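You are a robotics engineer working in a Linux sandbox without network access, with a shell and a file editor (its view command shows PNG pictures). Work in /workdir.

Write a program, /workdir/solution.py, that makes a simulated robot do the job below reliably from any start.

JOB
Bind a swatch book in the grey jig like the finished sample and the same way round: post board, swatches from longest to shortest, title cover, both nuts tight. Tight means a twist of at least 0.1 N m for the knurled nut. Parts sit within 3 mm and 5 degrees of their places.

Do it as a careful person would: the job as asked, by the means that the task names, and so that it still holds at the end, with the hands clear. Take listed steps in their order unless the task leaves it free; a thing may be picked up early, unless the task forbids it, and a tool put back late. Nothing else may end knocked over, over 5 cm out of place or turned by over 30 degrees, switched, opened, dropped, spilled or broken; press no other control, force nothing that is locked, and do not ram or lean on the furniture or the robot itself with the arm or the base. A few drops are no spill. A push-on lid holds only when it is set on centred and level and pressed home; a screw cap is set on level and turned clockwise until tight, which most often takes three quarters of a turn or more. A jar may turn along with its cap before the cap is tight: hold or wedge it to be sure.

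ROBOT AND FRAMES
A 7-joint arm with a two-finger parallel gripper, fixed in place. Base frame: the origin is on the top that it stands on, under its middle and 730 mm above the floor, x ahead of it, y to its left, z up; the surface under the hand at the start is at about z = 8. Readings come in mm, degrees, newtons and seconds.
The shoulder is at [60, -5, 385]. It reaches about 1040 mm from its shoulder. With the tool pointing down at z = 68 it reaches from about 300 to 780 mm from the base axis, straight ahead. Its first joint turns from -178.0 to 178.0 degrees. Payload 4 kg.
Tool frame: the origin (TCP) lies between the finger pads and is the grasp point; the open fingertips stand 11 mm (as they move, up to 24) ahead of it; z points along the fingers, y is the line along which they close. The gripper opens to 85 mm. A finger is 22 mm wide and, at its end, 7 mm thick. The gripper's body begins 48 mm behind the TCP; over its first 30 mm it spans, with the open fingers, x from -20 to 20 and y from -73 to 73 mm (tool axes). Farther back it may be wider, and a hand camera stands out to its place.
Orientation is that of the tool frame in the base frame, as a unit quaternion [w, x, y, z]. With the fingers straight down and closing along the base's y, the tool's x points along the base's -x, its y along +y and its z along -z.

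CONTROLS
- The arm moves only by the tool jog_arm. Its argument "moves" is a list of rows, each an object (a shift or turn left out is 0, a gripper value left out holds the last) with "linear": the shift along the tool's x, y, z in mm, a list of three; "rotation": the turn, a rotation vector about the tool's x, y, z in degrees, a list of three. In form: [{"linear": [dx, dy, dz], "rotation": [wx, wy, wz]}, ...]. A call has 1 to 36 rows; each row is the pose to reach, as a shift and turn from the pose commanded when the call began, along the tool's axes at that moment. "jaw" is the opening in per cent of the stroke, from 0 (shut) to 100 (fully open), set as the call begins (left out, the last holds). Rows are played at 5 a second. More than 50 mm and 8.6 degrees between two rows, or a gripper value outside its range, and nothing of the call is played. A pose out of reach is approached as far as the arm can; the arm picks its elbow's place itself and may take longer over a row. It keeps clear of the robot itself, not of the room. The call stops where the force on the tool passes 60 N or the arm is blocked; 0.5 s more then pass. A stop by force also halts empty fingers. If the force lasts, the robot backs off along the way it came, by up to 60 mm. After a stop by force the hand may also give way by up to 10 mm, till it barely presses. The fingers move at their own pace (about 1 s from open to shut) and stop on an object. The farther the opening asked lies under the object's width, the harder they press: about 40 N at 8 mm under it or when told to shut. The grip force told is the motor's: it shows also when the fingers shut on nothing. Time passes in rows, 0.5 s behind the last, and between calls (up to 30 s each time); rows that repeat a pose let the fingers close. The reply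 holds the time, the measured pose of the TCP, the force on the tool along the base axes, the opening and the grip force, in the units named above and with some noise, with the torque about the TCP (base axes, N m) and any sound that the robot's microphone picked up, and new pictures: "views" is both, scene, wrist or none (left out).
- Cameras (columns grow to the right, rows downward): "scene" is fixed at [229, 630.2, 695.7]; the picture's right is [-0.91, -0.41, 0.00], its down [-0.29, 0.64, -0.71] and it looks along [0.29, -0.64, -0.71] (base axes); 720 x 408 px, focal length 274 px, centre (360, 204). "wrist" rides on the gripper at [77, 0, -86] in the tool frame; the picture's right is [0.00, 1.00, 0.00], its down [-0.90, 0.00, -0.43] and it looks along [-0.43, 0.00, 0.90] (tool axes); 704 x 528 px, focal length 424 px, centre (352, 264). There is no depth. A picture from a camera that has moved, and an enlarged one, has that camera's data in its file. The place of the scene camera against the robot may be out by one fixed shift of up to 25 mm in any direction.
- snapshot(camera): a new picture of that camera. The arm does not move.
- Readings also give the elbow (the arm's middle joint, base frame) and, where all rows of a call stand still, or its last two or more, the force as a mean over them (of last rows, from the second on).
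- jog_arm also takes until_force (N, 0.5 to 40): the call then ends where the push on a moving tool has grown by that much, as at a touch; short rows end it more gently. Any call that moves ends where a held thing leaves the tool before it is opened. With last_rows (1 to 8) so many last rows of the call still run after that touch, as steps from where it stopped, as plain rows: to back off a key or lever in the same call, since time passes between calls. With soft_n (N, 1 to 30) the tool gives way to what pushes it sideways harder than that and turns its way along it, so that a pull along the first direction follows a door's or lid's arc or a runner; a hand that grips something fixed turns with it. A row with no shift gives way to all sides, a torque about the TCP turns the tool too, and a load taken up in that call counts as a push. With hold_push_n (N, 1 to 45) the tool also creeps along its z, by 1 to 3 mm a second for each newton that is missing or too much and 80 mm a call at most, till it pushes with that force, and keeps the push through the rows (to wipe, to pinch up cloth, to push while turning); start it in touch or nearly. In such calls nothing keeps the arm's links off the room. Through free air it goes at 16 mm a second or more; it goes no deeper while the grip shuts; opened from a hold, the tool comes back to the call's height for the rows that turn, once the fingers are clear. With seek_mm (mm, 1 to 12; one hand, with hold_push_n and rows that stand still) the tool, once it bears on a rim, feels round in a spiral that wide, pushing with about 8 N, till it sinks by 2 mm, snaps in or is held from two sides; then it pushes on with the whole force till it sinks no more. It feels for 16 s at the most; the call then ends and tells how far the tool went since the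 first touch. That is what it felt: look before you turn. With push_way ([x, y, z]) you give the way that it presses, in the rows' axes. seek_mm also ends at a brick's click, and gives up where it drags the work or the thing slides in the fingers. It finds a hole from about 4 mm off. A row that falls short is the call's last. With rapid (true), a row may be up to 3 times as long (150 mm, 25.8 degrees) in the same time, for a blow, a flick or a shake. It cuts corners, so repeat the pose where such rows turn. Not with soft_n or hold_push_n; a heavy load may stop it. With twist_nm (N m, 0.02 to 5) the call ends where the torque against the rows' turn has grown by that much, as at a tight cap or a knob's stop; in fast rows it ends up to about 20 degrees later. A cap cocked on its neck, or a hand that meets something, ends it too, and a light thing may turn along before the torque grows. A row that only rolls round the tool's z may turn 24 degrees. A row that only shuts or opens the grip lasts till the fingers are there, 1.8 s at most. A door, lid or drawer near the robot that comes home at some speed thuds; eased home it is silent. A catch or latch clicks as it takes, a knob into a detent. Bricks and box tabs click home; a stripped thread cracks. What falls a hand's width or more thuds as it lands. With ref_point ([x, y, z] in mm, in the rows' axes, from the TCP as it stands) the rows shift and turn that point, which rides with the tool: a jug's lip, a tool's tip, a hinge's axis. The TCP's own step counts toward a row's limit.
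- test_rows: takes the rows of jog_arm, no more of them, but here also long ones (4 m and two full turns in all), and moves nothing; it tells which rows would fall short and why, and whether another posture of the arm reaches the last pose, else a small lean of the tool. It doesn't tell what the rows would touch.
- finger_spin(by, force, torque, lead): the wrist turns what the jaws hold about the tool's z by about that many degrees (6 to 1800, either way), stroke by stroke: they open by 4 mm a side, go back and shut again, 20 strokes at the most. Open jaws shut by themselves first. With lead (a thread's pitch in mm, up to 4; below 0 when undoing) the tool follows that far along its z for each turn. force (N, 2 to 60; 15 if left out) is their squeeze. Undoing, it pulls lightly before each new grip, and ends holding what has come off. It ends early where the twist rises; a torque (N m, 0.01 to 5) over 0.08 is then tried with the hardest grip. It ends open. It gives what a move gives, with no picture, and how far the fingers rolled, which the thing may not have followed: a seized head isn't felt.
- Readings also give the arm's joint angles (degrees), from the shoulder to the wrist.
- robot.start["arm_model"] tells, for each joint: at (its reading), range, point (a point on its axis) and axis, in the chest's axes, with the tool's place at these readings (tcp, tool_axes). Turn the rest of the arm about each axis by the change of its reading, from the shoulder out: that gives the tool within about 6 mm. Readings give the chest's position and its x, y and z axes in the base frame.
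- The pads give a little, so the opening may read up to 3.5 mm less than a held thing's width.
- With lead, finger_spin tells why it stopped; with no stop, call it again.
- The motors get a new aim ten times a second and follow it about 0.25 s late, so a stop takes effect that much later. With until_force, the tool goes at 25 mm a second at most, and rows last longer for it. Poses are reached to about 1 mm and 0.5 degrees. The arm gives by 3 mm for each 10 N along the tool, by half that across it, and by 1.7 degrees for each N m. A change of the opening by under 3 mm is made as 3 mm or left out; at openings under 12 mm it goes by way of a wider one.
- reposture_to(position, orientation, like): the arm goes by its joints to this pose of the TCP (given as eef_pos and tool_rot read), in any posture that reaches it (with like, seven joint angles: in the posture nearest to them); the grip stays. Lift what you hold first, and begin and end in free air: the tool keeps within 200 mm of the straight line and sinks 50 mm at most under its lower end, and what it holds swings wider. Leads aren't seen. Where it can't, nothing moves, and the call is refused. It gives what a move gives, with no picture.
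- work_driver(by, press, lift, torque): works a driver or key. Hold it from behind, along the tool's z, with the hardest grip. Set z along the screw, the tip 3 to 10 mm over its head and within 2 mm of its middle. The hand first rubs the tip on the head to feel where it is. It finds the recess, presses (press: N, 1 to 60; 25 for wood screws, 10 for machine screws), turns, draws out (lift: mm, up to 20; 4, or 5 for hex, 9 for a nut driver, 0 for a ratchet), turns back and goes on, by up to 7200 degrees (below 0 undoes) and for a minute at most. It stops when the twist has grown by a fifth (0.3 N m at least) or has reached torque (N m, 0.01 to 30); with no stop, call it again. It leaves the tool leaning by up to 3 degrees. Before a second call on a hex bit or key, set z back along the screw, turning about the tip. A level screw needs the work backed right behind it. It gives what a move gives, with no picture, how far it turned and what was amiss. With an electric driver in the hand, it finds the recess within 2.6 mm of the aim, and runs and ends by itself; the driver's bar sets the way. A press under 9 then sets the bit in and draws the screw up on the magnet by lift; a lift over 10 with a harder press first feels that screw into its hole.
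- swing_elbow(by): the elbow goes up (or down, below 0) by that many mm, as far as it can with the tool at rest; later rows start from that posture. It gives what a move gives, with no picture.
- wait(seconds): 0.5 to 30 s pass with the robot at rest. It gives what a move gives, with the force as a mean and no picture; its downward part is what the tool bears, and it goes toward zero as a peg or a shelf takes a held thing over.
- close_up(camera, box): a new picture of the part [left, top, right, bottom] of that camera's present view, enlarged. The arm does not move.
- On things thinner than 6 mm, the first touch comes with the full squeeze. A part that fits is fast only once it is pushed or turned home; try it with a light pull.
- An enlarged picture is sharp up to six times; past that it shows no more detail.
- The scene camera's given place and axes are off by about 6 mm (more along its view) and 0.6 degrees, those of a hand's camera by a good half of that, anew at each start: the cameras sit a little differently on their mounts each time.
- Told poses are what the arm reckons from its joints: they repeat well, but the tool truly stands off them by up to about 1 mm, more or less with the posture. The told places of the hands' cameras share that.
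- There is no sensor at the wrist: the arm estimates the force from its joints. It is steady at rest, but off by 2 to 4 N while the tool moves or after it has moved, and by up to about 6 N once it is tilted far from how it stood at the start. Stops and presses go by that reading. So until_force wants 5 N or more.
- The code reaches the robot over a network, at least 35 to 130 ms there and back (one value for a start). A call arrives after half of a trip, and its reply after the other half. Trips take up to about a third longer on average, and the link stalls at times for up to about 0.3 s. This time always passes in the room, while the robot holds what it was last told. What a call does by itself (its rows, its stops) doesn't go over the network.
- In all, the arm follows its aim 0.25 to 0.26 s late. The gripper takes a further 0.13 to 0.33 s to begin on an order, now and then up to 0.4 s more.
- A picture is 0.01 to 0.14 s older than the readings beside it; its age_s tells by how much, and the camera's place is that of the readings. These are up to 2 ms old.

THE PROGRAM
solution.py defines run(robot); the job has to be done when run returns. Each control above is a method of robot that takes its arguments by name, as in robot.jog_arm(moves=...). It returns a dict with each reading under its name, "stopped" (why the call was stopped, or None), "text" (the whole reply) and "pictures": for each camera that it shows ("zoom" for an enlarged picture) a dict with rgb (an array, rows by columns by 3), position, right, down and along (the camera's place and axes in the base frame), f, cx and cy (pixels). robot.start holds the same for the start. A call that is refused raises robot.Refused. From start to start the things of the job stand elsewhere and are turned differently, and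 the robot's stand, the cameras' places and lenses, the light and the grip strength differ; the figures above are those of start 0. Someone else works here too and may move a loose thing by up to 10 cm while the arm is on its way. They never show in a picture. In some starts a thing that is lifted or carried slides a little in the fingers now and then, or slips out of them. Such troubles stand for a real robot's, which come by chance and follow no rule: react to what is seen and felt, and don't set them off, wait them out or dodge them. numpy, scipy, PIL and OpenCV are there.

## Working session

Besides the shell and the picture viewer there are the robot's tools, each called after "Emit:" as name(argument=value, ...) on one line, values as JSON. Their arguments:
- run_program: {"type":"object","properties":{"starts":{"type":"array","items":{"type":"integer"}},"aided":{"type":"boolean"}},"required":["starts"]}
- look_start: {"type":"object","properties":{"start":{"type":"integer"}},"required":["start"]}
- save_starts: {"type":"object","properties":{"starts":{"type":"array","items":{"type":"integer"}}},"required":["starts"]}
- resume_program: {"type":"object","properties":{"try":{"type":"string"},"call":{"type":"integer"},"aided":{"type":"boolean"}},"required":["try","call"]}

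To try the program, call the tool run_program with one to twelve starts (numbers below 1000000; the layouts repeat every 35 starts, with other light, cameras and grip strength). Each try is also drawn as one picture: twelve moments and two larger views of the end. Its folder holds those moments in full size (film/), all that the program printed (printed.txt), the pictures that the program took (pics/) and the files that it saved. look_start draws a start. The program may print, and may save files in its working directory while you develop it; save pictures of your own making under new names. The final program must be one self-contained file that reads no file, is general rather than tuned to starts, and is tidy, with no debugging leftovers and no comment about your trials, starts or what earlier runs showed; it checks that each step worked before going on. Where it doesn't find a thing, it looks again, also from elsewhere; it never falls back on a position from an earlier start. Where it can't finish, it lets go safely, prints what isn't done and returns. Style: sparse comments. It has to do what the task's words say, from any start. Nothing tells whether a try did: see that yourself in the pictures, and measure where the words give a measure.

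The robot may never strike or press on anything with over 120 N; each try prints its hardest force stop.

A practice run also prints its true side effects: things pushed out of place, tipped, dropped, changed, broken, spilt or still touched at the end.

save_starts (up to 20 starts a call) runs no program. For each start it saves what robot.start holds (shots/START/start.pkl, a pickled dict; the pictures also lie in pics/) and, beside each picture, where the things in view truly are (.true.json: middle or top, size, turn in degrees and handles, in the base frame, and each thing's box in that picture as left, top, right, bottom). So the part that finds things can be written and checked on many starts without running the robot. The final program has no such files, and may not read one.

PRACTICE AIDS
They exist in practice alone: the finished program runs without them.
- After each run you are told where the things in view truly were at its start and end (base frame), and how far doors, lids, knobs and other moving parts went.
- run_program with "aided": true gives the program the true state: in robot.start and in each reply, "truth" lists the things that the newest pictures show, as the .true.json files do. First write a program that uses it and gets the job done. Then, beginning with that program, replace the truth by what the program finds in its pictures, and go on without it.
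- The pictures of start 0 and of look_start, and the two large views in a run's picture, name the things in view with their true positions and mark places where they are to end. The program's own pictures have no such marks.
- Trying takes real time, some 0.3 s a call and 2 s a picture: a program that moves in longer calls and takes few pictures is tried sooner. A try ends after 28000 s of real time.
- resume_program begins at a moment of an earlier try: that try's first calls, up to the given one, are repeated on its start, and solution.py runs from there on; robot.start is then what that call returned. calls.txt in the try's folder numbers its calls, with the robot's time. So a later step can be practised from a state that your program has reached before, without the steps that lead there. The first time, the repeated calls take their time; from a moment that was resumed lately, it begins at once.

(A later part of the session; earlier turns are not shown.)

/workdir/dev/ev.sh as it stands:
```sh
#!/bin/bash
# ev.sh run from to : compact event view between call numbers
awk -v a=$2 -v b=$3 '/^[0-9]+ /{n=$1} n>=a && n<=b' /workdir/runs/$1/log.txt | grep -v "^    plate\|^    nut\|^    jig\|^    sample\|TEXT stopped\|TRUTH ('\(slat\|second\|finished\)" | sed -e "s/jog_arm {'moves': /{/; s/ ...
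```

```bash
cd /workdir && cat src/e_arm.py
```

```text
# ---------------------------------------------------------------- the arm

STROKE = 85.2
PITCH = 1.0
WRIST = 309.5
ELBOW_UP = np.array([0.0, 25.0, 0.0, 90.0, 0.0, 60.0, 0.0])


def down(yaw, pitch=0.0):
    """Fingers down and leaning out by pitch, with the camera on the side that yaw points to."""
    return turn("z", yaw) @ turn("y", -pitch) @ np.diag([1.0, -1.0, -1.0])


def heading(T):
    """The yaw of a tool pose, as down() takes it."""
    return np.degrees(np.arctan2(T[0, 1], -T[1, 1]))


def lean_of(T):
    """The pitch of a tool pose, as down() takes it."""
    way = turn("z", -heading(T)) @ T[:3, 2]
    return np.degrees(np.arctan2(way[0], -way[2]))


def upright(T):
    return frame(T[:3, 3], down(heading(T)))


def raised(T, by):
    return frame(by * UP) @ T


def backed(T, by):
    return T @ frame(-by * UP)


def between(A, B, t):
    return nudged(A, t * offset(A, B))


def steps(A, B, step, swing=7.0):
    shift, angle = apart(A, B)
    count = int(max(1, np.ceil(shift / step), np.ceil(angle / swing)))
    return [between(A, B, (k + 1) / count) for k in range(count)]


class Arm:
    def __init__(self, robot):
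        self.robot = robot
        self.read(robot.start)
        self.aim = self.pose
        self.shoulder = np.array(robot.start["chest position"]) + robot.start["arm_model"]["point"][1]
        self.mounts = [inv(self.pose) @ camera_frame(robot.start["pictures"]["wrist"])]
        self.camera = Camera(self.mounts[0])
        self.ledge = []
        self.cramped = False

    def read(self, reply):
        w, x, y, z = reply["tool_rot"]
        self.pose = frame(reply["eef_pos"], Rotation.from_quat([x, y, z, w]).as_matrix())
        self.reply = reply
        self.opening = float(reply["width"])
        self.force = np.array(reply.get("mean force") or reply["force"], float)
        self.joints = np.array(reply["joint angles"], float)

    def bearing(self, point):
        return np.degrees(np.arctan2(point[1] - self.shoulder[1], point[0] - self.shoulder[0]))

    def roll_of(self, T):
        return wrap(heading(T) - self.bearing(T[:3, 3]))

    def strain(self, *poses):
        """Zero where the arm is at ease, and over one where it may fall short or touch the wall."""
        worst = 0.0
        for T in poses:
            wrist, roll = backed(T, WRIST)[:3, 3] - self.shoulder, self.roll_of(T)
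            outward = wrist[:2] @ unit(T[:2, 3] - self.shoulder[:2])
            worst = max(worst, (275 - outward) / 22, (norm(wrist) - 685) / 32, (abs(roll) - 110) / 40)
            for wall, _, _ in self.ledge[:1]:
                # The elbow swings against the hand's roll.
                elbow = 0.6 * wrist + np.clip(1.3 * roll, -80, 80) * unit(np.cross(wrist, UP))
                edge = wall[:3, 0] @ (wall[:3, 3] - self.shoulder)
                worst = max(worst, (max(wall[:3, 0] @ wrist, wall[:3, 0] @ elbow + 65) - edge + 10) / 30)
        return worst

    def play(self, poses, **options):
        rows = [offset(self.aim, T) for T in poses]
        self.read(self.robot.jog_arm(
            moves=[{"linear": r[:3].tolist(), "rotation": np.degrees(r[3:]).tolist()} for r in rows], **options))
        if not self.reply["stopped"]:
            self.aim = poses[-1]
            return True
        # The aim stays on the rows' line, however far the arm gives.
        line = [between(A, B, t) for A, B in zip([self.aim] + poses, poses) for t in np.linspace(0, 1, 9)]
        self.aim = min(line, key=lambda T: norm(offset(T, self.pose) * (1, 1, 1, 50, 50, 50)))
        if apart(self.aim, self.pose)[0] > 3:
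            self.aim = self.pose
        return False

    def rows_to(self, goals, step, swing=7.0):
        poses, roll = [self.aim], self.roll_of(self.aim)
        if abs(roll) > 150:
            roll = self.joints[6] + wrap(roll - self.joints[6])
        for goal in goals:
            start, wanted = poses[-1], self.roll_of(goal)
            # A long roll has to go the way that the last joint allows.
            for t in (1 / 3, 2 / 3) if abs(wanted - roll) > 120 and abs(wanted) < 160 else ():
                leg = frame((1 - t) * start[:3, 3] + t * goal[:3, 3], turn("z", t * (wanted - roll)) @ start[:3, :3])
                poses += steps(poses[-1], leg, step, swing)
            poses += steps(poses[-1], goal, step, swing)
            roll = wanted
        return poses[1:]

    def move(self, *goals, step=40.0, swing=7.0, hold=0, opening=None, free=True, **options):
        """Goes through the goals on straight lines, and checks that it got there."""
        poses = self.rows_to(goals, step, swing)
        poses += poses[-1:] * hold
        jaw = {} if opening is None else {"jaw": float(np.clip(100 * opening / STROKE, 0, 100))}
        while poses:
            count = next((k for k, T in enumerate(poses) if k == 36 or apart(self.aim, T)[1] > 150), len(poses))
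            now, poses = poses[:count], poses[count:]
            if not self.play(now, **jaw, **({} if poses else options)):
                raise Trouble(f"the arm stopped: {self.reply['stopped']}")
            shift, angle = apart(self.aim, self.pose)
            if shift > 8 or angle > 4:
                self.aim, self.cramped = self.pose, True
                raise Trouble("the arm fell short")
        if free and (shift > 2.0 or angle > 1.2):
            self.aim = self.pose

    def feel(self, goal, force=6.0, step=2.0, **options):
        """Goes slowly towards goal; tells whether it touched something on the way."""
        poses = steps(self.aim, goal, max(step, apart(self.aim, goal)[0] / 35))
        return not self.play(poses, until_force=force, **options)

    def trimmed(self, T):
        """T, shifted so as to make up for how far the hand now stands beside its aim."""
        return frame((self.aim - self.pose)[:3, 3] * (1, 1, 0)) @ T

    def holds(self):
        return self.reply["gripper_force"] > 4 and self.opening > 2.5

    def rise(self, height):
        if self.aim[2, 3] < height - 1:
            self.move(raised(self.aim, height - self.aim[2, 3]), step=30)

    def spin(self, by, torque):
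        self.read(self.robot.finger_spin(by=by, force=15, torque=torque, lead=PITCH if by > 0 else -PITCH))
        self.aim = self.pose

    def grip(self, opening):
        rows = int(abs(opening - self.opening) / 14) + 3
        self.move(self.aim, hold=rows, opening=opening, free=False)

    def look(self, *goals, **options):
        self.move(*(goals or [self.aim]), hold=3, views="wrist", **options)
        picture = self.reply["pictures"]["wrist"]
        if not self.camera.calibrated:
            self.mounts.append(inv(self.pose) @ camera_frame(picture))
            self.camera.told = nudged(self.mounts[0], np.median([offset(self.mounts[0], T) for T in self.mounts], 0))
        return View(picture, self.opening, self.camera)

    def reposture(self, T):
        x, y, z, w = Rotation.from_matrix(T[:3, :3]).as_quat().tolist()
        like = ELBOW_UP + (self.bearing(T[:3, 3]), 0, 0, 0, 0, 0, self.roll_of(T))
        self.read(self.robot.reposture_to(position=T[:3, 3].tolist(), orientation=[w, x, y, z], like=like.tolist()))
        self.aim = T if apart(T, self.pose)[0] < 2 else self.pose
        self.cramped = False
```

Emit:
resume_program(try="026_start76", call=38, aided=true)

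```text
start 76: the program ran to its end; ended at 209 s after 33 calls; force stops 0; side effects: none; picture: runs/048_start76/film.png
truly, at the start (base frame, mm): post board middle [606.0, 171.0, 30.0], turned 114.0 degrees; paper swatch middle [313.0, 70.0, 10.0], turned 170.0 degrees; paper swatch middle [783.0, 103.0, 10.0], turned -179.0 degrees; paper swatch middle [341.0, 235.0, 10.0], turned 170.0 degrees; paper swatch middle [788.0, -65.0, 10.0], turned -179.0 degrees; paper swatch middle [298.0, -13.0, 10.0], turned 170.0 degrees; paper swatch middle [781.0, 187.0, 10.0], turned -179.0 degrees; paper swatch middle [786.0, 19.0, 10.0], turned -179.0 degrees; title cover middle [327.0, 153.0, 10.0], turned 170.0 degrees; knurled nut middle [583.0, -34.0, 6.0], turned 53.0 degrees; knurled nut middle [473.0, 137.0, 6.0], turned -115.0 degrees; slat rest middle [530.0, 220.0, 4.0], turned 180.0 degrees; slat rest middle [320.0, 111.0, 4.0], turned 170.0 degrees; finished sample middle [508.0, -135.0, 37.0], turned 176.0 degrees; slat rest middle [784.0, 61.0, 4.0], turned -179.0 degrees
truly, at the end (base frame, mm): post board middle [530.0, 40.0, 31.0], turned -180.0 degrees; paper swatch middle [441.0, 107.0, 9.0], turned 180.0 degrees; paper swatch middle [783.0, 103.0, 10.0], turned -179.0 degrees; paper swatch middle [341.0, 235.0, 10.0], turned 170.0 degrees; paper swatch middle [788.0, -65.0, 10.0], turned -179.0 degrees; paper swatch middle [298.0, -13.0, 10.0], turned 170.0 degrees; paper swatch middle [781.0, 187.0, 10.0], turned -179.0 degrees; paper swatch middle [786.0, 19.0, 10.0], turned -179.0 degrees; title cover middle [319.0, 156.0, 10.0], turned 164.0 degrees; knurled nut middle [583.0, -34.0, 6.0], turned 53.0 degrees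; knurled nut middle [473.0, 137.0, 6.0], turned -115.0 degrees; slat rest middle [530.0, 220.0, 4.0], turned 180.0 degrees; finished sample middle [508.0, -135.0, 37.0], turned 176.0 degrees; slat rest middle [320.0, 111.0, 4.0], turned 170.0 degrees; slat rest middle [784.0, 61.0, 4.0], turned -179.0 degrees
Stopped because the arm fell short. Not done: purple swatch, blue swatch, green swatch, yellow swatch, orange swatch, pink swatch, red swatch, title cover, nut, nut.
```

Emit:
resume_program(try="026_start70", call=213, aided=true)

```text
start 70: the program ran to its end; ended at 503 s after 29 calls; force stops 0; side effects: none; picture: runs/049_start70/film.png
truly, at the start (base frame, mm): post board middle [552.0, 199.0, 30.0], turned 36.0 degrees; paper swatch middle [272.0, 31.0, 10.0], turned -175.0 degrees; paper swatch middle [755.0, 125.0, 10.0], turned 177.0 degrees; paper swatch middle [258.0, 199.0, 10.0], turned -175.0 degrees; paper swatch middle [747.0, -43.0, 10.0], turned 177.0 degrees; paper swatch middle [280.0, -53.0, 10.0], turned -175.0 degrees; paper swatch middle [759.0, 209.0, 10.0], turned 177.0 degrees; paper swatch middle [751.0, 41.0, 10.0], turned 177.0 degrees; title cover middle [265.0, 115.0, 10.0], turned -175.0 degrees; knurled nut middle [842.0, 277.0, 6.0], turned 6.0 degrees; knurled nut middle [426.0, 139.0, 6.0], turned -161.0 degrees; slat rest middle [513.0, 227.0, 4.0], turned 179.0 degrees; slat rest middle [269.0, 73.0, 4.0], turned -175.0 degrees
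truly, at the end (base frame, mm): post board middle [530.0, 40.0, 31.0], turned 180.0 degrees; paper swatch middle [535.0, 40.0, 13.0], turned 180.0 degrees; paper swatch middle [540.0, 40.0, 18.0], turned 180.0 degrees; paper swatch middle [544.0, 40.0, 22.0], turned 180.0 degrees; paper swatch middle [550.0, 39.0, 27.0], turned 180.0 degrees; paper swatch middle [554.0, 39.0, 31.0], turned 180.0 degrees; paper swatch middle [560.0, 39.0, 36.0], turned 180.0 degrees; paper swatch middle [751.0, 41.0, 10.0], turned 177.0 degrees; title cover middle [265.0, 115.0, 10.0], turned -175.0 degrees; knurled nut middle [842.0, 277.0, 6.0], turned 6.0 degrees; knurled nut middle [427.0, 139.0, 6.0], turned -161.0 degrees; slat rest middle [514.0, 228.0, 4.0], turned 179.0 degrees; slat rest middle [753.0, 83.0, 4.0], turned 177.0 degrees; finished sample middle [485.0, -157.0, 37.0], turned 156.0 degrees; slat rest middle [269.0, 73.0, 4.0], turned -175.0 degrees
The swatch book is bound and both nuts are tight.
```

Emit:
resume_program(try="026_start72", call=257, aided=true)

```text
start 72: the program ran to its end; ended at 670 s after 42 calls; force stops 0; side effects: w swatch red on the floor; picture: runs/050_start72/film.png
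truly, at the start (base frame, mm): post board middle [545.0, 303.0, 31.0], turned 145.0 degrees; paper swatch middle [307.0, 115.0, 10.0], turned -162.0 degrees; paper swatch middle [736.0, 248.0, 10.0], turned 180.0 degrees; paper swatch middle [255.0, 275.0, 10.0], turned -162.0 degrees; paper swatch middle [735.0, 80.0, 10.0], turned 180.0 degrees; paper swatch middle [333.0, 35.0, 10.0], turned -162.0 degrees; paper swatch middle [736.0, 332.0, 10.0], turned 180.0 degrees; paper swatch middle [736.0, 164.0, 10.0], turned 180.0 degrees; title cover middle [281.0, 195.0, 10.0], turned -162.0 degrees; knurled nut middle [332.0, 381.0, 6.0], turned 112.0 degrees; knurled nut middle [553.0, 76.0, 6.0], turned -84.0 degrees; slat rest middle [529.0, 322.0, 4.0], turned 175.0 degrees; slat rest middle [736.0, 206.0, 4.0], turned 180.0 degrees; slat rest middle [294.0, 155.0, 4.0], turned -162.0 degrees
truly, at the end (base frame, mm): 
Stopped because the red swatch is not to be seen. Not done: red swatch, title cover, nut, nut.
```

```bash
cd /workdir && dev/ev.sh 050_start72 1 11 | head -50; echo ------; dev/ev.sh 048_start76 1 33 "TRUTH\|  T (" | head -80
```

```text
1 {5, jaw: 100, V} [551.3, 139.3, 230] F [1.1, -1.7, 1.3] w 85.2 0.0 
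 T ('post board', (174, 54, 46)) ([530, 140, 31], 180, 0, [8, 54])
 T ('paper swatch', (164, 54, 4)) ([535, 140, 13], -180, 0, [11, 15])
 T ('paper swatch', (154, 54, 4)) ([541, 140, 18], -180, 0, [15, 20])
 T ('paper swatch', (144, 54, 4)) ([546, 140, 22], 180, 0, [20, 24])
 T ('paper swatch', (134, 54, 4)) ([551, 140, 27], 180, 0, [24, 29])
 T ('paper swatch', (124, 54, 4)) ([556, 140, 31], 179, 0, [29, 33])
 T ('paper swatch', (114, 54, 4)) ([560, 139, 36], -180, 0, [33, 38])
 T ('paper swatch', (104, 54, 4)) ([552, 182, 22], -180, 50, [0, 44])
 T ('title cover', (94, 54, 3)) ([281, 195, 10], -162, 0, [8, 11])
 T ('knurled nut', (20, 19, 11)) ([332, 381, 6], 112, 0, [0, 11])
 T ('knurled nut', (20, 19, 11)) ([553, 76, 6], -84, 0, [0, 11])
## grip red swatch [ -7.78 0. 19.49 180. -8. 0. ] 59.4
2 {5, jaw: 77.5, V} [531.4, 180.3, 163.4] F [2.6, -2.3, 2.6] w 66.5 0.1 
## hover red swatch [557.82 179.49 21.44 -50.36 -0.01 -0.02] 0.94
## grip red swatch [ -7.78 0. 19.49 180. -8. 0. ] 58.7
## swing [485.82 182.98 34.18 180. 0. 89.98] [35.01 34.99 0. ]
3 {18, jaw: 0.0} [486, 182.7, 163.8] F [2.9, -0.3, 0.6] w 0.0 14.7 
4 {3} [485.8, 182.6, 73.3] F [2.8, -1.9, 2.8] w 0.0 14.7 
5 {20, uf: 6.0} [485.7, 182.2, 34.3] F [2.5, -2.4, 1.5] w 0.0 14.8 
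6 {10, uf: 6.0} [505.5, 182.3, 34.5] F [2, -1.6, 1] w 0.0 14.3 
7 {34, 'hold_push_n': 6} [585.9, 232.7, 33.9] F [2.6, -1.8, 2.1] w 0.0 14.9 
 TEXT heard: thud
8 {2} [586.1, 233.1, 69.3] F [2.7, -0.9, 1.6] w 0.0 14.4 
9 {3} [585.7, 232, 134.8] F [1.8, -2, 0.9] w 0.0 14.6 
10 {16, jaw: 100, V} [573.8, 213.8, 229.9] F [3.3, -1.3, 0.7] w 85.2 0.1 
11 {5, jaw: 100, V} [523.2, 214.1, 229.7] F [4, -2.8, 1.9] w 85.2 0.0 
------
1 {7, jaw: 100, V} [550.8, 39.9, 229.8] F [-0.1, -0.6, 1.1] w 85.2 0.1 
 T ('post board', (174, 54, 46)) ([530, 40, 31], -180, 0, [8, 54])
 T ('paper swatch', (164, 54, 4)) ([509, 109, 9], 179, 14, [0, 18])
 T ('paper swatch', (154, 54, 4)) ([783, 103, 10], -179, 0, [8, 13])
 T ('paper swatch', (144, 54, 4)) ([341, 235, 10], 170, 0, [8, 13])
 T ('paper swatch', (134, 54, 4)) ([788, -65, 10], -179, 0, [8, 13])
 T ('paper swatch', (124, 54, 4)) ([298, -13, 10], 170, 0, [8, 13])
 T ('paper swatch', (114, 54, 4)) ([781, 187, 10], -179, 0, [8, 13])
 T ('paper swatch', (104, 54, 4)) ([786, 19, 10], -179, 0, [8, 13])
 T ('title cover', (94, 54, 3)) ([327, 153, 10], 170, 0, [8, 11])
 T ('knurled nut', (20, 19, 11)) ([583, -34, 6], 53, 0, [0, 11])
 T ('knurled nut', (20, 19, 11)) ([473, 136, 6], -115, 0, [0, 11])
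## grip purple swatch [-35. 2.44 15.54 172.98 0. 0. ] 56.8
2 {7, jaw: 77.5, V} [488.3, 108.7, 149.4] F [-0.8, -0.4, 3.3] w 66.4 0.1 
## hover purple swatch [544.67 108.12 6.59 14.43 -0.12 -0.77] 0.91
## grip purple swatch [-35. 4.98 11.63 165.57 0. 0. ] 57.3
## swing [606.65 106.17 24.68 180. 0. 89.23] [-35.47 -34.53 0. ]
3 {17, jaw: 0.0} [607, 105.6, 149.4] F [-0.8, -0.9, 1.7] w 0.0 27.7 
4 {3} [607.4, 105.9, 64.2] F [0.1, -0.8, 1.2] w 0.0 28.1 
5 {20, uf: 6.0} [606.3, 106.5, 24.5] F [0.3, 0.3, 1.8] w 0.0 28.1 
6 {10, uf: 6.0} [586.2, 106.2, 24.4] F [1.7, -1.5, 1.5] w 0.0 27.2 
7 {34, 'hold_push_n': 6} [568.5, 89.5, 25.2] F [7.1, 39.3, 0.5] w 0.0 28.1 
8 {2} [565.3, 60.5, 57.3] F [-0.7, 0.5, -0.1] w 0.0 28.0 
## TROUBLE ('purple swatch',) the arm fell short
9 {3} [567.7, 58.5, 79.1] F [0.7, -0.1, 0.3] w 0.0 27.5 
10 {2} [567.1, 58.5, 135.3] F [0.6, -0.9, 0.3] w 0.0 28.5 
11 {4} [567.1, 58.9, 250.8] F [0.7, -0.2, 1.9] w 0.0 28.4 
12 {4, jaw: 100.0} [479.2, 40.1, 329.8] F [-0.2, -0.5, 0.3] w 85.2 0.1 
13 reposture_to {} [480.4, 40.2, 330.1] F [0.3, 0.5, 0.8] w 85.2 0.0 
## grip purple swatch [-35. 4.98 11.63 165.57 0. 0. ] 57.3
14 {8, jaw: 77.5, V} [488.2, 108.9, 149.9] F [0.7, -1.1, 2.3] w 66.4 0.1 
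 T ('paper swatch', (164, 54, 4)) ([476, 107, 9], -180, 14, [0, 17])
## hover purple swatch [511.38 105.99 2.97 0.18 -0.63 -0.28] 0.74
## grip purple swatch [-15. 0. 18.99 180. 0. 0. ] 65.6
## drag [476.33 106.14 30.77 180. 0. 15.02] [-30. -51.96 0. ]
15 {7, jaw: 0.0} [475.8, 105.9, 149.8] F [0.9, -1, 2] w 0.0 31.1 
16 {2} [476.2, 106.3, 70.3] F [-0.2, -1.3, 1.3] w 0.0 31.3 
17 {20, uf: 6.0} [476.3, 106, 36] F [-0.7, 0.9, 3.7] w 0.0 31.6 stopped in row 20: force
18 {34, 'hold_push_n': 8} [464.5, 87.4, 32.5] F [12.2, 47.4, 7.8] w 0.0 30.9 
19 {2} [449.1, 56.3, 61.2] F [-0.4, -0.8, 1.1] w 0.0 30.8 
## TROUBLE ('purple swatch',) the arm fell short
20 {3} [448.3, 55.9, 80] F [-0.6, 0.4, 0.7] w 0.0 31.4 
21 {2} [447.9, 56, 134.9] F [-0.3, -0.3, 0.3] w 0.0 31.4 
22 {4} [447.8, 56, 250] F [-0.1, -0.8, 1.3] w 0.0 31.0 
23 {3, jaw: 100.0} [478.1, 39.1, 329.6] F [0.3, 0, 1.1] w 66.8 0.1 
24 reposture_to {} [479.7, 40.5, 330.4] F [0.4, -0.9, 1.3] w 85.2 0.1 
## grip purple swatch [-20.87 0. 19.3 180. 24. 0. ] 63.5
25 {8, jaw: 77.5, V} [454.2, 106.3, 145.9] F [0.7, -0.4, 2.5] w 66.4 0.1 
 T ('knurled nut', (20, 19, 11)) ([473, 137, 6], -115, 0, [0, 11])
## hover purple swatch [511.33 106.83 5.73 14.44 0.25 0.06] 0.93
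## grip purple swatch [-15. 4.98 11.63 165.56 0. 0. ] 60.0
## swing [573.35 105.77 24.68 180. 0. 90.06] [-34.97 -35.03 0. ]
26 {17, jaw: 0.0} [573, 105.7, 145.2] F [-0.6, 0, 1.8] w 0.0 32.1 
27 {3} [573, 105.6, 64.7] F [0, -0.3, 1.7] w 0.0 31.1 
28 {20, uf: 6.0} [572.9, 106, 24.1] F [-0.9, -0.7, 2.3] w 0.0 31.2 
29 {10, uf: 6.0} [553, 105.5, 25] F [1.4, -0.2, 1.9] w 0.0 31.4 
30 {34, 'hold_push_n': 6} [533.8, 89.6, 25.8] F [4.2, 42, 1.3] w 0.0 31.2 
31 {2} [532.2, 59.7, 60.1] F [-1.2, -0.7, 0.8] w 0.0 31.5 
## TROUBLE ('purple swatch',) the arm fell short
32 {2} [531.7, 58.1, 79.6] F [-0.6, -0.1, 0] w 0.0 31.3 
33 {2} [531.9, 57.7, 135] F [1.1, 0, 0] w 0.0 31.6 
## real 96
```

View /workdir/runs/048_start76/film.png

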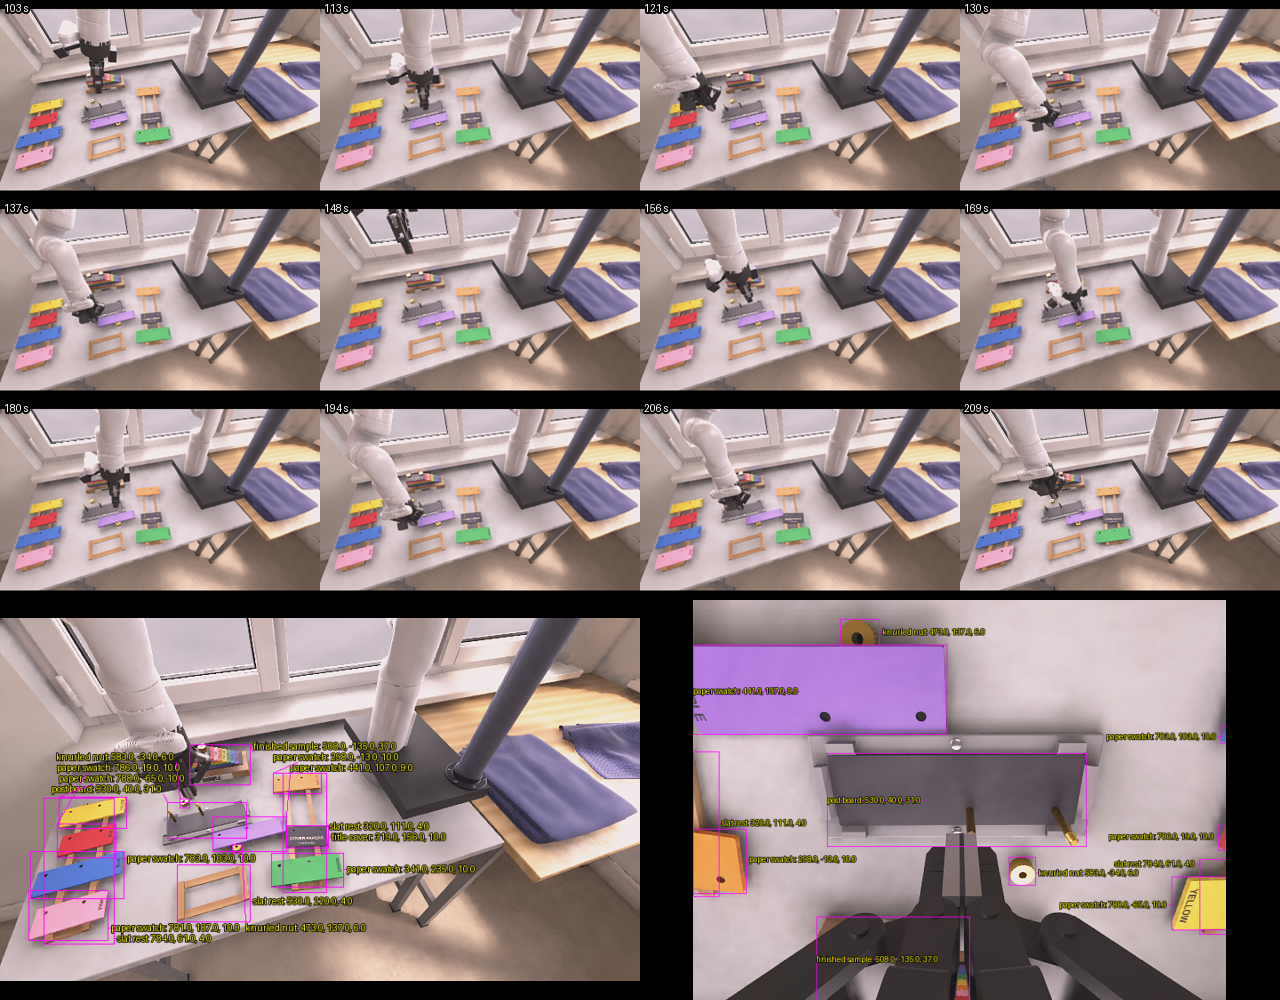

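```bash
cd /workdir && sed -n '/def drag_clear/,/def refit_loose/p' src_v3h/g_job.py; sed -n '/def approach_plate/,/def pick_plate/p' src_v3h/g_job.py | tail -14; echo =======038; sed -n '/def way_out\|def drag_clear/,/def refit_loose/p' runs/038_start72/solution.py; sed -n '/def approach_plate/,/def pick_plate/p' runs/038_start72/solution.py | tail -14
```

```text
    def drag_clear(self, name, view, again):
        """Draws a plate that cannot be gripped where it lies into the open, under the shut fingers."""
        arm, pose, (length, thickness) = self.arm, self.plates[name], PLATES[name]
        solids = self.obstacles(pose[:3, 3], plate=name)
        middle = apply(pose, (MIDDLE[name], 0, thickness))
        face = apply(pose, grid(np.linspace(HEAD - length, HEAD, 15), np.linspace(-27, 27, 7), [thickness]))
        sides = np.r_[-47:-30:4, 31:48:4]
        stretch = length / 2 if self.face_down else 16
        downhill = pose[:3, 2] * (1, 1, 0)
        steep = tilt_of(pose) > 25
        # A rest may follow the plate, so there the drag is short and light.
        on_rest = tilt_of(pose) < 3 and abs(pose[2, 3] - REST_TOP) < 2
        floor, push, sizes = (REST_TOP, 5.0, [20]) if on_rest else (0.0, 8.0, [25, 40, 60, 85, 110])
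        room = apply(levelled(pose, floor), grid(MIDDLE[name] + np.linspace(-stretch, stretch, 7), sides, [3]))

        def drawback(shift):
            way = np.vstack([face + t * shift for t in (0.25, 0.5, 0.75, 1)])
            end = np.vstack([face * (1, 1, 0) + (floor + 2) * UP, room]) + shift
            wood = 80 * self.slats(view, room + shift, name) + 120 * self.slats(view, way[way[:, 2] < 12], name)
            return (10 * max(0, -clearance(way, solids)) + np.clip(10 - clearance(end, solids), 0, 25)
                    + wood * (not on_rest) + 0.05 * max(0, norm((middle + shift - self.centre)[:2]) - 180))

        shifts = [size * way for size in sizes for way in ring(1.0, 24)]
        shift = cheapest([(0.06 * norm(s) - (90 if steep else 25) * downhill @ unit(s), s) for s in shifts], drawback)[1]
        # Pressing low spares a rest under the plate, but the fingers slide off a slope unless they press high.
        height_cost = -0.6 if steep or again else 0.5
        options = []
        for along, across, roll, pitch in grid([0, -20, 20], range(-18, 19, 6), range(-90, 91, 30), [0, -15, 15, -30, 30]):
            spot = apply(pose, (MIDDLE[name] + along, across, thickness))
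            T = backed(frame(spot, down(arm.bearing(spot) + roll, pitch)), tip_ahead(0))
            strain = arm.strain(T, frame(shift) @ T, raised(T, 60))
            options.append((0.1 * norm(spot - middle) + height_cost * spot[2] + 0.2 * abs(pitch) + 0.01 * abs(roll)
                            + 6 * strain + 100 * (strain > 1), T))
        hand = hand_points(0)
        T = cheapest(options, lambda T: 4 * np.clip(3 - clearance(apply(T, hand), solids), 0, 10))[1]
        say("drag", show(T), shift)  #D
        arm.move(raised(T, max(arm.aim[2, 3] - T[2, 3], 60)), opening=0, hold=4)
        arm.move(raised(T, 32 if steep else 20))
        if arm.feel(raised(T, -12)):
            way = (T[:3, :3].T @ -UP).tolist()
            arm.play(steps(arm.aim, frame(shift) @ arm.aim, 3.2), hold_push_n=push, push_way=way)
            arm.aim = raised(arm.aim, arm.pose[2, 3] - arm.aim[2, 3])
            self.plates[name] = frame(shift) @ pose
        arm.move(raised(arm.aim, 30))
        self.locate_plate(name)

    def refit_loose(self, name, view):
                continue
            say("hover", name, show(fit.pose), round(fit.quality, 2))  #D
            self.plates[name] = fit.pose
            self.face_down = self.round > 0 and untitled(view, fit.pose) if name == COVER else fit.face_down
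            grip, cost = self.choose_grip(name, view)
            if name != BOARD and (cost >= BLOCKED or self.misses >= 2):
                self.takes, self.misses = [], 0
                self.drag_clear(name, view, drags % 2)
                drags += 1
            elif apart(fit.pose, expected)[0] < 6 and apart(fit.pose, expected)[1] < 5:
                return grip
        raise Trouble(f"the {name} cannot be reached")

    def pick_plate(self, name):
=======038
    def way_out(self, name, view, shifts, floor, surcharge=lambda shift: 0):
        """The one of these shifts that best brings a plate into the open, to lie at the floor's level."""
        pose, (length, thickness) = self.plates[name], PLATES[name]
        solids = self.obstacles(pose[:3, 3], plate=name)
        face = apply(pose, grid(np.linspace(HEAD - length, HEAD, 15), np.linspace(-27, 27, 7), [thickness]))
        along = MIDDLE[name] + np.linspace(-1, 1, 7) * (length / 2 if self.face_down else 16)
        room = apply(levelled(pose, floor), grid(along, np.r_[-47:-30:4, 31:48:4], [3]))
        downhill = pose[:3, 2] * (1, 1, 0) * (90 if tilt_of(pose) > 25 else 25)

        def drawback(shift):
            way = np.vstack([face + t * shift for t in (0.25, 0.5, 0.75, 1)])
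            end = np.vstack([face * (1, 1, 0) + (floor + 2) * UP, room]) + shift
            wood = 80 * self.slats(view, room + shift, name) + 120 * self.slats(view, way[way[:, 2] < 12], name)
            return (10 * max(0, 1.5 - clearance(way, solids)) + np.clip(10 - clearance(end, solids), 0, 25) + surcharge(shift)
                    + wood * (floor == 0) + 0.05 * max(0, norm((face.mean(0) + shift - self.centre)[:2]) - 180))

        return cheapest([(0.06 * norm(s) - downhill @ unit(s), s) for s in shifts], drawback)[1]

    def choose_touch(self, name, options, shift):
        """Of the (cost, pose) options for the shut fingers, the best one to make that shift from, with its cost."""
        hand, solids = hand_points(0), self.obstacles(self.plates[name][:3, 3], plate=name)
        tips = hand[hand[:, 2] > 0][::3]

        def surcharge(T):
            swept = np.vstack([apply(T, hand)] + [apply(T, tips) + t * shift for t in np.linspace(0, 1, 9)])
            return 4 * np.clip(2 - clearance(swept, solids), 0, 10)

        strains = [self.arm.strain(T, frame(shift) @ T, raised(T, 60)) for _, T in options]
        return cheapest([(cost + 6 * strain + 100 * (strain > 1), T) for (cost, T), strain in zip(options, strains)], surcharge)

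    def lower_shut(self, T, by):
        self.arm.move(raised(T, max(self.arm.aim[2, 3] - T[2, 3], 60)), opening=0, hold=4)
        self.arm.move(raised(T, by))

    def drag(self, name, view):
        """Draws a plate into the open under the shut fingers."""
        arm, pose, thickness = self.arm, self.plates[name], PLATES[name][1]
        # A rest may follow the plate, so there the drag is short and light.
        on_rest = tilt_of(pose) < 3 and abs(pose[2, 3] - REST_TOP) < 2
        floor, push, sizes = (REST_TOP, 5.0, [20]) if on_rest else (0.0, 8.0, [25, 40, 60, 85, 110])
        shift = self.way_out(name, view, [size * way for size in sizes for way in ring(1.0, 24)], floor)
        options = []
        for along, across, roll, pitch in grid([0, -20, 20], range(-18, 19, 6), range(-90, 91, 30), [0, -15, 15, -30, 30]):
            spot = apply(pose, (MIDDLE[name] + along, across, thickness))
            T = backed(frame(spot, down(arm.bearing(spot) + roll, pitch)), tip_ahead(0))
            # The fingers slide off a slope unless they press high.
            options.append((0.1 * np.hypot(along, across) - 0.6 * spot[2] + 0.2 * abs(pitch) + 0.01 * abs(roll), T))
        T = self.choose_touch(name, options, shift)[1]
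        say("drag", show(T), shift)  #D
        self.lower_shut(T, 20 + tilt_of(pose) / 4)
        if arm.feel(raised(T, -12)):
            arm.play(steps(arm.aim, frame(shift) @ arm.aim, 3.2), hold_push_n=push, push_way=(T[:3, :3].T @ -UP).tolist())
            arm.aim = raised(arm.aim, arm.pose[2, 3] - arm.aim[2, 3])
            self.plates[name] = frame(shift) @ pose

    def shove(self, name, view):
        """Pushes a plate into the open by one of its ends, with the shut fingers square to their way."""
        arm, pose, (length, thickness) = self.arm, self.plates[name], PLATES[name]
        axis = unit(pose[:3, 0] * (1, 1, 0))
        middle = apply(pose, (MIDDLE[name], 0, 0))
        tip = grid([-11, 0, 11], [-7, 0, 7], [tip_ahead(0)])

        def touch(shift):
            way, options = unit(shift), []
            for across, height, quarter in grid(range(-18, 19, 6), [1, 10.5, 17.5, 26], range(0, 360, 90)):
                spot = apply(pose, (MIDDLE[name] - np.sign(way @ axis) * length / 2, across, thickness))
                if height == 1 or height < spot[2] - 2:
                    yaw = np.degrees(np.arctan2(way[1], way[0])) + quarter
                    T = backed(frame((*(spot - 18 * way)[:2], height), down(yaw)), tip_ahead(0))
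                    wood = 60 * self.slats(view, apply(T, tip), name) * (height < REST_TOP)
                    options.append((0.2 * abs(np.cross(way, spot - middle)[2]) + 0.2 * height + wood, T))
            return self.choose_touch(name, options, shift)

        shifts = [turn("z", veer) @ axis * size for veer, size in grid([0, -12, 12, -24, 24], [-110, -85, -60, 60, 85, 110])]
        shift = self.way_out(name, view, shifts, 0.0, lambda s: touch(s)[0] + sum(30 for jam in self.jams if jam @ s > 0))
        T = touch(shift)[1]
        say("shove", show(T), shift)  #D
        self.lower_shut(T, 20)
        if arm.feel(T):
            arm.move(raised(arm.aim, 3))
        if arm.feel(frame(shift + 8 * unit(shift)) @ arm.aim, step=4.0):
            self.jams.append(shift)
            arm.move(frame(-4 * unit(shift)) @ arm.aim)
        self.plates[name] = frame((arm.aim - T)[:3, 3] * (1, 1, 0)) @ pose

    def refit_loose(self, name, view):
            self.plates[name] = fit.pose
            self.face_down = self.round > 0 and untitled(view, fit.pose) if name == COVER else fit.face_down
            grip, cost = self.choose_grip(name, view)
            if name != BOARD and (cost >= BLOCKED or self.misses >= 2):
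                self.takes, self.misses = [], 0
                (self.shove if tilt_of(fit.pose) > 5 and shifts % 4 < 3 else self.drag)(name, view)
                shifts += 1
                arm.move(raised(arm.aim, 30))
                self.locate_plate(name)
            elif apart(fit.pose, expected)[0] < 6 and apart(fit.pose, expected)[1] < 5:
                return grip
        raise Trouble(f"the {name} cannot be reached")

    def pick_plate(self, name):
```

```bash
cd /workdir && for r in 027_start72 038_start72 039_start76 040_start70 041_start13 042_start74 043_start22; do echo == $r; dev/ev.sh $r 1 40 "  T (\|^## grip\|held\|holes" | grep -A8 "^## \(swing\|drag\|shove\|push\)" | grep "^##\|force\|hold_push\|uf" | head -14; done
```

```text
== 027_start72
## shove [484.87 183.43 38.84 180. 0. 89.98] [100.51 44.71 0. ]
5 {10, uf: 6.0} [484.7, 182.9, 38.8] F [2.2, -0.6, 1.9] w 0.0 14.9 
6 {29, uf: 8.0} [590.7, 227.9, 38.8] F [1.8, -1.6, -0.2] w 0.0 14.4 
## shove [509.17 196.65 28.56 180. 0. 94.12] [74.97 40.06 0. ]
13 {11, uf: 6.0} [509.3, 196.2, 28] F [1.9, -1, 3.4] w 0.0 15.7 
14 {23, uf: 8.0} [590.4, 236.8, 28.9] F [-0.3, -1.2, 5.9] w 0.0 15.9 
== 038_start72
## shove [484.29 183.36 34.18 180. 0. 114.03] [100.47 44.79 0. ]
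5 {10, uf: 6.0} [484.6, 183, 33.7] F [2.3, -1.2, 1.6] w 0.0 15.0 
6 {30, uf: 6.0} [591.2, 231.3, 32.9] F [1.5, -2.2, 1.9] w 0.0 15.0 
== 039_start76
## shove [409.76 87.71 24.68 180. 0. 11.22] [107.9 21.41 0. ]
5 {10, uf: 6.0} [409.7, 88.8, 23.8] F [0.9, -0.1, 3.1] w 0.0 27.8 
6 {30, uf: 6.0} [526.2, 110.9, 24.5] F [-1.3, -0.3, 1.1] w 0.0 26.9 
== 040_start70
## shove [464.72 96. 24.68 180. 0. 113.81] [100.63 44.42 0. ]
5 {10, uf: 6.0} [464.6, 94.9, 24.5] F [0.7, 2, -0.3] w 0.0 25.8 
6 {30, uf: 6.0} [572.2, 143.8, 24.6] F [2.8, -0.2, -0.3] w 0.0 24.9 
== 041_start13
## swing [475.3 208.91 24.68 180. 0. 85.56] [37.61 32.18 0. ]
5 {21, uf: 6.0} [475.6, 209.1, 24.7] F [-0.3, -0.3, 0.6] w 0.0 27.7 
6 {16, 'hold_push_n': 6} [506.6, 256.8, 25] F [-1.2, -0.7, 0.6] w 0.0 27.8 
## swing [489.09 218.74 24.68 180. 0. 79.33] [40.88 27.91 0. ]
14 {21, uf: 6.0} [488.9, 219.2, 24] F [0.3, -1.2, 0.3] w 0.0 19.4 
15 {16, 'hold_push_n': 6} [529.7, 262, 24.8] F [-0.6, -0.7, 0.7] w 0.0 20.6 
== 042_start74
## swing [494.66 181.07 34.18 180. 0. 89.85] [35.09 34.91 -0. ]
7 {21, uf: 6.0} [494.5, 181, 33.7] F [-1, -0.2, 1.1] w 0.0 29.1 
8 {16, 'hold_push_n': 6} [515.5, 231.8, 34.4] F [-1.8, -0.7, 1] w 0.0 29.1 
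## swing [494.66 180.98 34.18 180. 0. 89.83] [35.1 34.9 -0. ]
15 {20, uf: 6.0} [494.8, 180.5, 34.2] F [-1.9, 1.2, 0.1] w 0.0 27.3 
16 {16, 'hold_push_n': 6} [517.3, 230.3, 34.1] F [-1.6, 0.3, -0.4] w 0.0 27.0 
## drag [558.53 175.66 65.74 180. 15. 79.36] [ 0. 25. 0.]
23 {26, uf: 6.0} [558.2, 175.5, 72.1] F [-1, 1.4, 3.1] w 0.0 30.1 stopped in row 19: force
24 {8, 'hold_push_n': 8} [558.8, 200.7, 59.4] F [-1.3, 1.2, 1] w 0.0 30.0 
## swing [496.05 197.09 24.68 180. 0. 89.47] [35.32 34.68 0. ]
31 {21, uf: 6.0} [495.4, 197.2, 24.9] F [-1.8, 0.3, 1.4] w 0.0 29.3 
32 {16, 'hold_push_n': 6} [514.7, 247.5, 24.6] F [-1.6, -0.2, 0.2] w 0.0 29.2 
## swing [497.37 196.53 24.68 180. 0. 89.74] [35.16 34.84 0. ]
39 {20, uf: 6.0} [497.6, 195.9, 24.3] F [-1.5, 1.2, 1.2] w 0.0 19.2 
== 043_start22
## swing [610.26 183.95 41.18 180. 0. 90.19] [-35.11 34.89 0. ]
5 {20, uf: 6.0} [610, 184.5, 40.4] F [0.5, 1.5, 2.8] w 0.0 19.2 
6 {16, 'hold_push_n': 6} [580.7, 234.1, 40.7] F [3, 0, -0.4] w 0.0 19.1 
## swing [606.38 193.42 24.68 180. 0. 90.08] [-35.05 34.95 0. ]
13 {21, uf: 6.0} [606.8, 193.4, 25.2] F [-1.1, 0.1, 1.2] w 0.0 18.6 
14 {16, 'hold_push_n': 6} [578.6, 243.3, 25.5] F [1.9, -1.2, 3.1] w 0.0 18.2 
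## drag [529.4 195.9 31.36 180. 0. 23.17] [-95.26 55. 0. ]
21 {26, uf: 6.0} [529.5, 195.7, 33.3] F [0.8, -0.5, 3.6] w 0.0 19.9 stopped in row 22: force
22 {35, 'hold_push_n': 8} [436.4, 250.1, 24.1] F [4.7, -0.8, 8.3] w 0.0 19.7 
## swing [ 582.78 194.6 24.68 -180. 0. 90.02] [-35.01 34.99 0. ]
29 {20, uf: 6.0} [583.4, 194.9, 24.7] F [-0.6, -0.2, 2.8] w 0.0 19.7 
30 {16, 'hold_push_n': 6} [548.6, 244.9, 24.5] F [0, 0.1, 2.8] w 0.0 19.5 
```

```bash
cd /workdir && grep -n "jams" runs/038_start72/solution.py; sed -n '1,147p' src/g_job.py; sed -n '/def bind/,/def nut_takes/p' src/g_job.py; sed -n '/def recover/,$p' src/g_job.py; cat dev/resume.py | cut -c1-200 | tail -32
```

```text
1443:        self.takes, self.jams = [], []
1589:        shift = self.way_out(name, view, shifts, 0.0, lambda s: touch(s)[0] + sum(30 for jam in self.jams if jam @ s > 0))
1596:            self.jams.append(shift)
2126:        self.takes, self.jams, self.misses = [], [], 0
# ---------------------------------------------------------------- the job

HOVER = 125.0
CARRY = 84.0
TRIES = 10
RECOIL = 2.0
BLOCKED = 40.0
NUT_OPENING = 30.0
NUT_LIFT = 20.0
NUT_DOWN = 2.2
THREAD_START = POST_TOP - 2.6
TWIST = 0.25
TURNING_LEAN = 45.0
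CLEAR_OF_MOUNT = 245.0
NUDGES = ((0, 0), (0, 0), (-1.4, 0), (1.4, 0), (0, 1.4), (0, -1.4), (-2.8, 0), (2.8, 0))


def way_up(take, by):
    """Tool poses that lift a thing and keep it from under the robot's mounting plate."""
    aside = frame((max(0.0, CLEAR_OF_MOUNT - take[0, 3]), 0, 0))
    return [raised(take, min(by, 25)), aside @ raised(take, min(by, 45)), aside @ raised(take, by)]


def end_grips(name):
    """Grips near one end of a plate that lean towards the other, each with its drawback."""
    length, grips = PLATES[name][0], []
    for way, inset, lean, ahead in grid([1, -1], [20, 28], [24, 29, 34], [1, -1]):
        tip = (MIDDLE[name] - way * (length / 2 - inset), 0, 11 * np.sin(np.radians(lean)) - 1.5)
        grip = frame(tip, down(0 if way == ahead else 180, ahead * lean))
        grips.append((backed(grip, tip_ahead(WIDTH)), 0.1 * inset + 0.2 * abs(lean - 29)))
    return grips


def tipping(name, grip):
    """Tool poses that bring a plate up to stand on its far edge, and lay it down over that edge.

    They are given in a frame on that edge. On the way down the plate swivels between the pads.
    """
    length, thickness = PLATES[name]
    by_head = grip[0, 3] > MIDDLE[name]
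    tool = inv(flat(HEAD - length * by_head, 0, thickness, 180 * by_head)) @ grip
    pinch = np.array([apply(tool, tip_ahead(WIDTH) * UP)[0] - 7, 0, -thickness / 2])
    arc = [frame(turn("y", angle) @ pinch, turn("y", 96 - 50 * ramp(angle, 112, 168))) @ frame(-pinch) @ tool
           for angle in np.arange(96.0, 169.0, 4.0)]
    return [frame(arc[0][:3, 3] + (40, 0, 50), down(heading(tool)))] + arc


def nut_depth(nut):
    """How far a nut reaches below its middle."""
    tilt = np.radians(tilt_of(nut))
    return NUT_H / 2 * np.cos(tilt) + (NUT_R - 0.2) * np.sin(tilt)


def nut_take(nut, yaw, pitch):
    """The tool's pose for taking a nut, with the fingers' lower corner just above what it lies on."""
    lean = np.sin(np.radians(pitch))
    tip = nut[:3, 3] + turn("z", yaw) @ (11 * lean ** 3, 0, 2.5 + 10 * abs(lean) - nut_depth(nut))
    return backed(frame(tip, down(yaw, pitch)), tip_ahead(2 * NUT_R))


def lowest_finger(grip):
    """How far the fingers stay above the underside of the nut that they hold."""
    return apply(grip, [(x, 0, tip_ahead(2 * NUT_R)) for x in (-11, 11)])[:, 2].min() + NUT_H / 2


def fit_for_post(grip):
    return -34 < lean_of(grip) < 39 and lowest_finger(grip) > -1.0


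class Job(Bench):
    def __init__(self, robot):
        super().__init__(robot)
        self.troubles = (Trouble, robot.Refused, ValueError, cv2.error)
        self.tight = []
        self.way_back = None
        self.takes = []
        self.round = self.misses = 0

    def tried(self, take):
        """The drawback of a grip that is like one that has already been tried."""
        return sum(15 for T in self.takes if apart(T, take)[0] < 10 and apart(T, take)[1] < 35)

    def missed(self, reason):
        self.misses += 1
        raise Trouble(reason)

    def lift(self, by):
        take = self.way_back = self.arm.aim
        self.arm.move(raised(take, 8), *way_up(take, by), step=15)

    def let_go(self, opening):
        self.way_back = None
        self.arm.grip(opening)
        self.arm.move(raised(self.arm.aim, 15), step=8)

    # ------------------------------------------------------------ flat parts

    def plate_grips(self, name):
        """Grips, each with its drawback. A plate that slopes sideways may be taken with the hand upright."""
        if name == BOARD:
            return [(frame((*PINS[1], 38), down(yaw, pitch)), 0.2 * abs(pitch))
                    for yaw in range(-180, 180, 15) for pitch in (0, -12, 12)]
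        if self.face_down:
            return end_grips(name)
        slope = np.degrees(np.arcsin(self.plates[name][2, 1]))
        rolls = -slope * np.array([0, 0.5, 1, 1.3]) if 2.5 < abs(slope) < 25 else [0]
        grips = []
        for shift, pitch, roll in grid([0, 6, -6, 20, -20, 34, -34], range(-40, 41, 4), rolls):
            tip = (MIDDLE[name] + shift, 0, abs(np.sin(np.radians((pitch, roll)))) @ (5, -WIDTH / 2) - 1)
            grips.append((backed(frame(tip, turn("x", roll) @ down(0, pitch)), tip_ahead(WIDTH)),
                          0.1 * abs(pitch) + 0.2 * abs(roll) + 0.05 * abs(shift) + 3 * (abs(shift) > 7)))
        return grips

    def slats(self, view, points, name):
        """The share of the points that lie over a wooden rest, going by the colour beside the plate named."""
        return share([view], "wood", points * (1, 1, 0) + 4 * UP, SHAPES[name].solids(self.plates[name]))

    def choose_grip(self, name, view=None):
        """The best grip, and its drawback."""
        arm, pose = self.arm, self.plates[name]
        goal = raised(self.book, LEVEL[name])
        solids = self.obstacles(pose[:3, 3], plate=name)
        hand = hand_points(30 if name == BOARD else 66)
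        tips = grid(np.linspace(-11, 11, 5), [-39, -34, 34, 39], [tip_ahead(WIDTH)])
        swept = grid(np.linspace(-12, 12, 7), [-41, -36, -31, 31, 36, 41], [tip_ahead(WIDTH)])
        options = []
        for grip, cost in self.plate_grips(name):
            take, put = pose @ grip, (pose if self.face_down else goal) @ grip
            strain = arm.strain(take, backed(take, HOVER), put, raised(put, 60))
            cost += 8 * strain + 100 * (strain > 1) + 0.01 * (abs(arm.roll_of(take)) + abs(arm.roll_of(put)))
            options.append((cost + self.tried(take), grip))

        def surcharge(grip):
            cost = 4 * np.clip(2 - clearance(apply(pose @ grip, hand), solids), 0, 8)
            if name != BOARD:
                shallow = pose @ raised(grip, PLATES[name][1] - 1.2)
                ends = apply(shallow, tips)
                cost += 2 * max(0, -1 - clearance(apply(pose @ grip, tips), [TABLE]))
                cost += BLOCKED * (ends[:, 2].min() < -1 or clearance(np.vstack([ends, apply(shallow, hand)]), solids) < -0.4)
                if view is not None and ends[:, 2].min() < REST_TOP - 1:
                    cost += np.clip(250 * (self.slats(view, apply(shallow, swept), name) - 0.03), 0, BLOCKED)
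            return cost

        cost, grip = cheapest(options, surcharge)
        say("grip", name, show(grip), round(cost, 1))  #D
        return grip, cost

    def bind(self, name):
        if name not in self.plates:
            self.locate_plate(name)
        if name == BOARD:
            if not self.in_book(name) or self.round:
                self.lay_board(self.pick_plate(name))
        elif not self.in_book(name):
            grip = self.pick_plate(name)
            if self.face_down:
                self.turn_over(name, grip)
                raise Trouble(f"the {name} lay face down")
            self.thread(name, grip)
        if not self.seated(name):
            raise Trouble(f"the {name} does not lie in its place")
        self.plates.pop(name, None)
        self.bound.append(name)
        self.mirages = []

    # ------------------------------------------------------------ nuts

    def nut_takes(self, nut):
    def recover(self):
        """Puts back what the hand holds, and brings the hand up."""
        arm = self.arm
        arm.aim = arm.pose
        if arm.holds() and self.way_back is not None:
            arm.rise(self.way_back[2, 3] + 70)
            arm.move(*way_up(self.way_back, arm.aim[2, 3] - self.way_back[2, 3])[::-1], step=25)
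            arm.feel(self.way_back)
        self.lost = arm.pose
        if arm.holds():
            self.let_go(min(STROKE, arm.opening + 12))
        self.way_back = None
        arm.move(backed(arm.aim, 20), step=10)
        arm.rise(TRAVEL)

    def attempt(self, step, *arguments):
        self.takes, self.misses = [], 0
        for self.round in range(TRIES):
            try:
                self.unwind()
                return step(*arguments)
            except self.troubles as trouble:
                reason = trouble
                say("TROUBLE", arguments, trouble)  #D
            for _ in range(3):
                with suppress(*self.troubles):
                    self.recover()
                    break
        raise Trouble(reason)

    def work(self):
        self.attempt(self.survey)
        for name in PLATES:
            self.attempt(self.bind, name)
        for step in (self.screw_on, self.snug):
            for k in (0, 1):
                self.attempt(step, k)
        self.arm.move(raised(self.arm.aim, 100))


def run(robot):
    job = Job(robot)
    try:
        job.work()
        print("The swatch book is bound and both nuts are tight.")
    except job.troubles as trouble:
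        left = [name for name in PLATES if name not in job.bound] + ["nut"] * (2 - len(job.tight))
        print(f"Stopped because {trouble}. Not done: {', '.join(left)}.")

import pickle as _pk, base64 as _b64
STATES = _pk.loads(_b64.b64decode(b'gASVqxUAAAAAAAB9lChHQH7UzMzMzM19lCiMBHRvbGSUjBZudW1weS5fY29yZS5tdWx0aWFycmF5lIwMX3JlY29uc3RydWN0lJOUjAVudW1weZSMB25kYXJyYXmUk5RLAIWUQwFilIeUUpQoSwFLBEsEhpRoBowFZHR5
_Job = Job
class Job(_Job):
    def __init__(s, robot):
        global STATE
        STATE = STATES[min(STATES, key=lambda t: abs(t - robot.start['t']))]
        robot.start = dict(robot.start); robot.start.setdefault("arm_model", STATE["model"])
        super().__init__(robot)
    def work(s):
        c = s.arm.camera; c.told, c.correction, c.calibrated = STATE["told"], STATE["corr"], True
        for k in ("jig", "book", "sample", "plates", "bound", "nuts"): setattr(s, k, STATE[k])
        s.arm.ledge = STATE["ledge"]; s.centre = s.jig[:3, 3]; s.lost = s.book
        p = dict(STATE["over"]["pictures"]["wrist"]); p["rgb"] = cv2.imdecode(p["rgb"], 1); s.overview = View(p, 85, c)
        global TRIES
        TRIES = 3
        for name in list(PLATES)[len(s.bound):][:STATE["more"]]: s.attempt(s.bind, name)
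```

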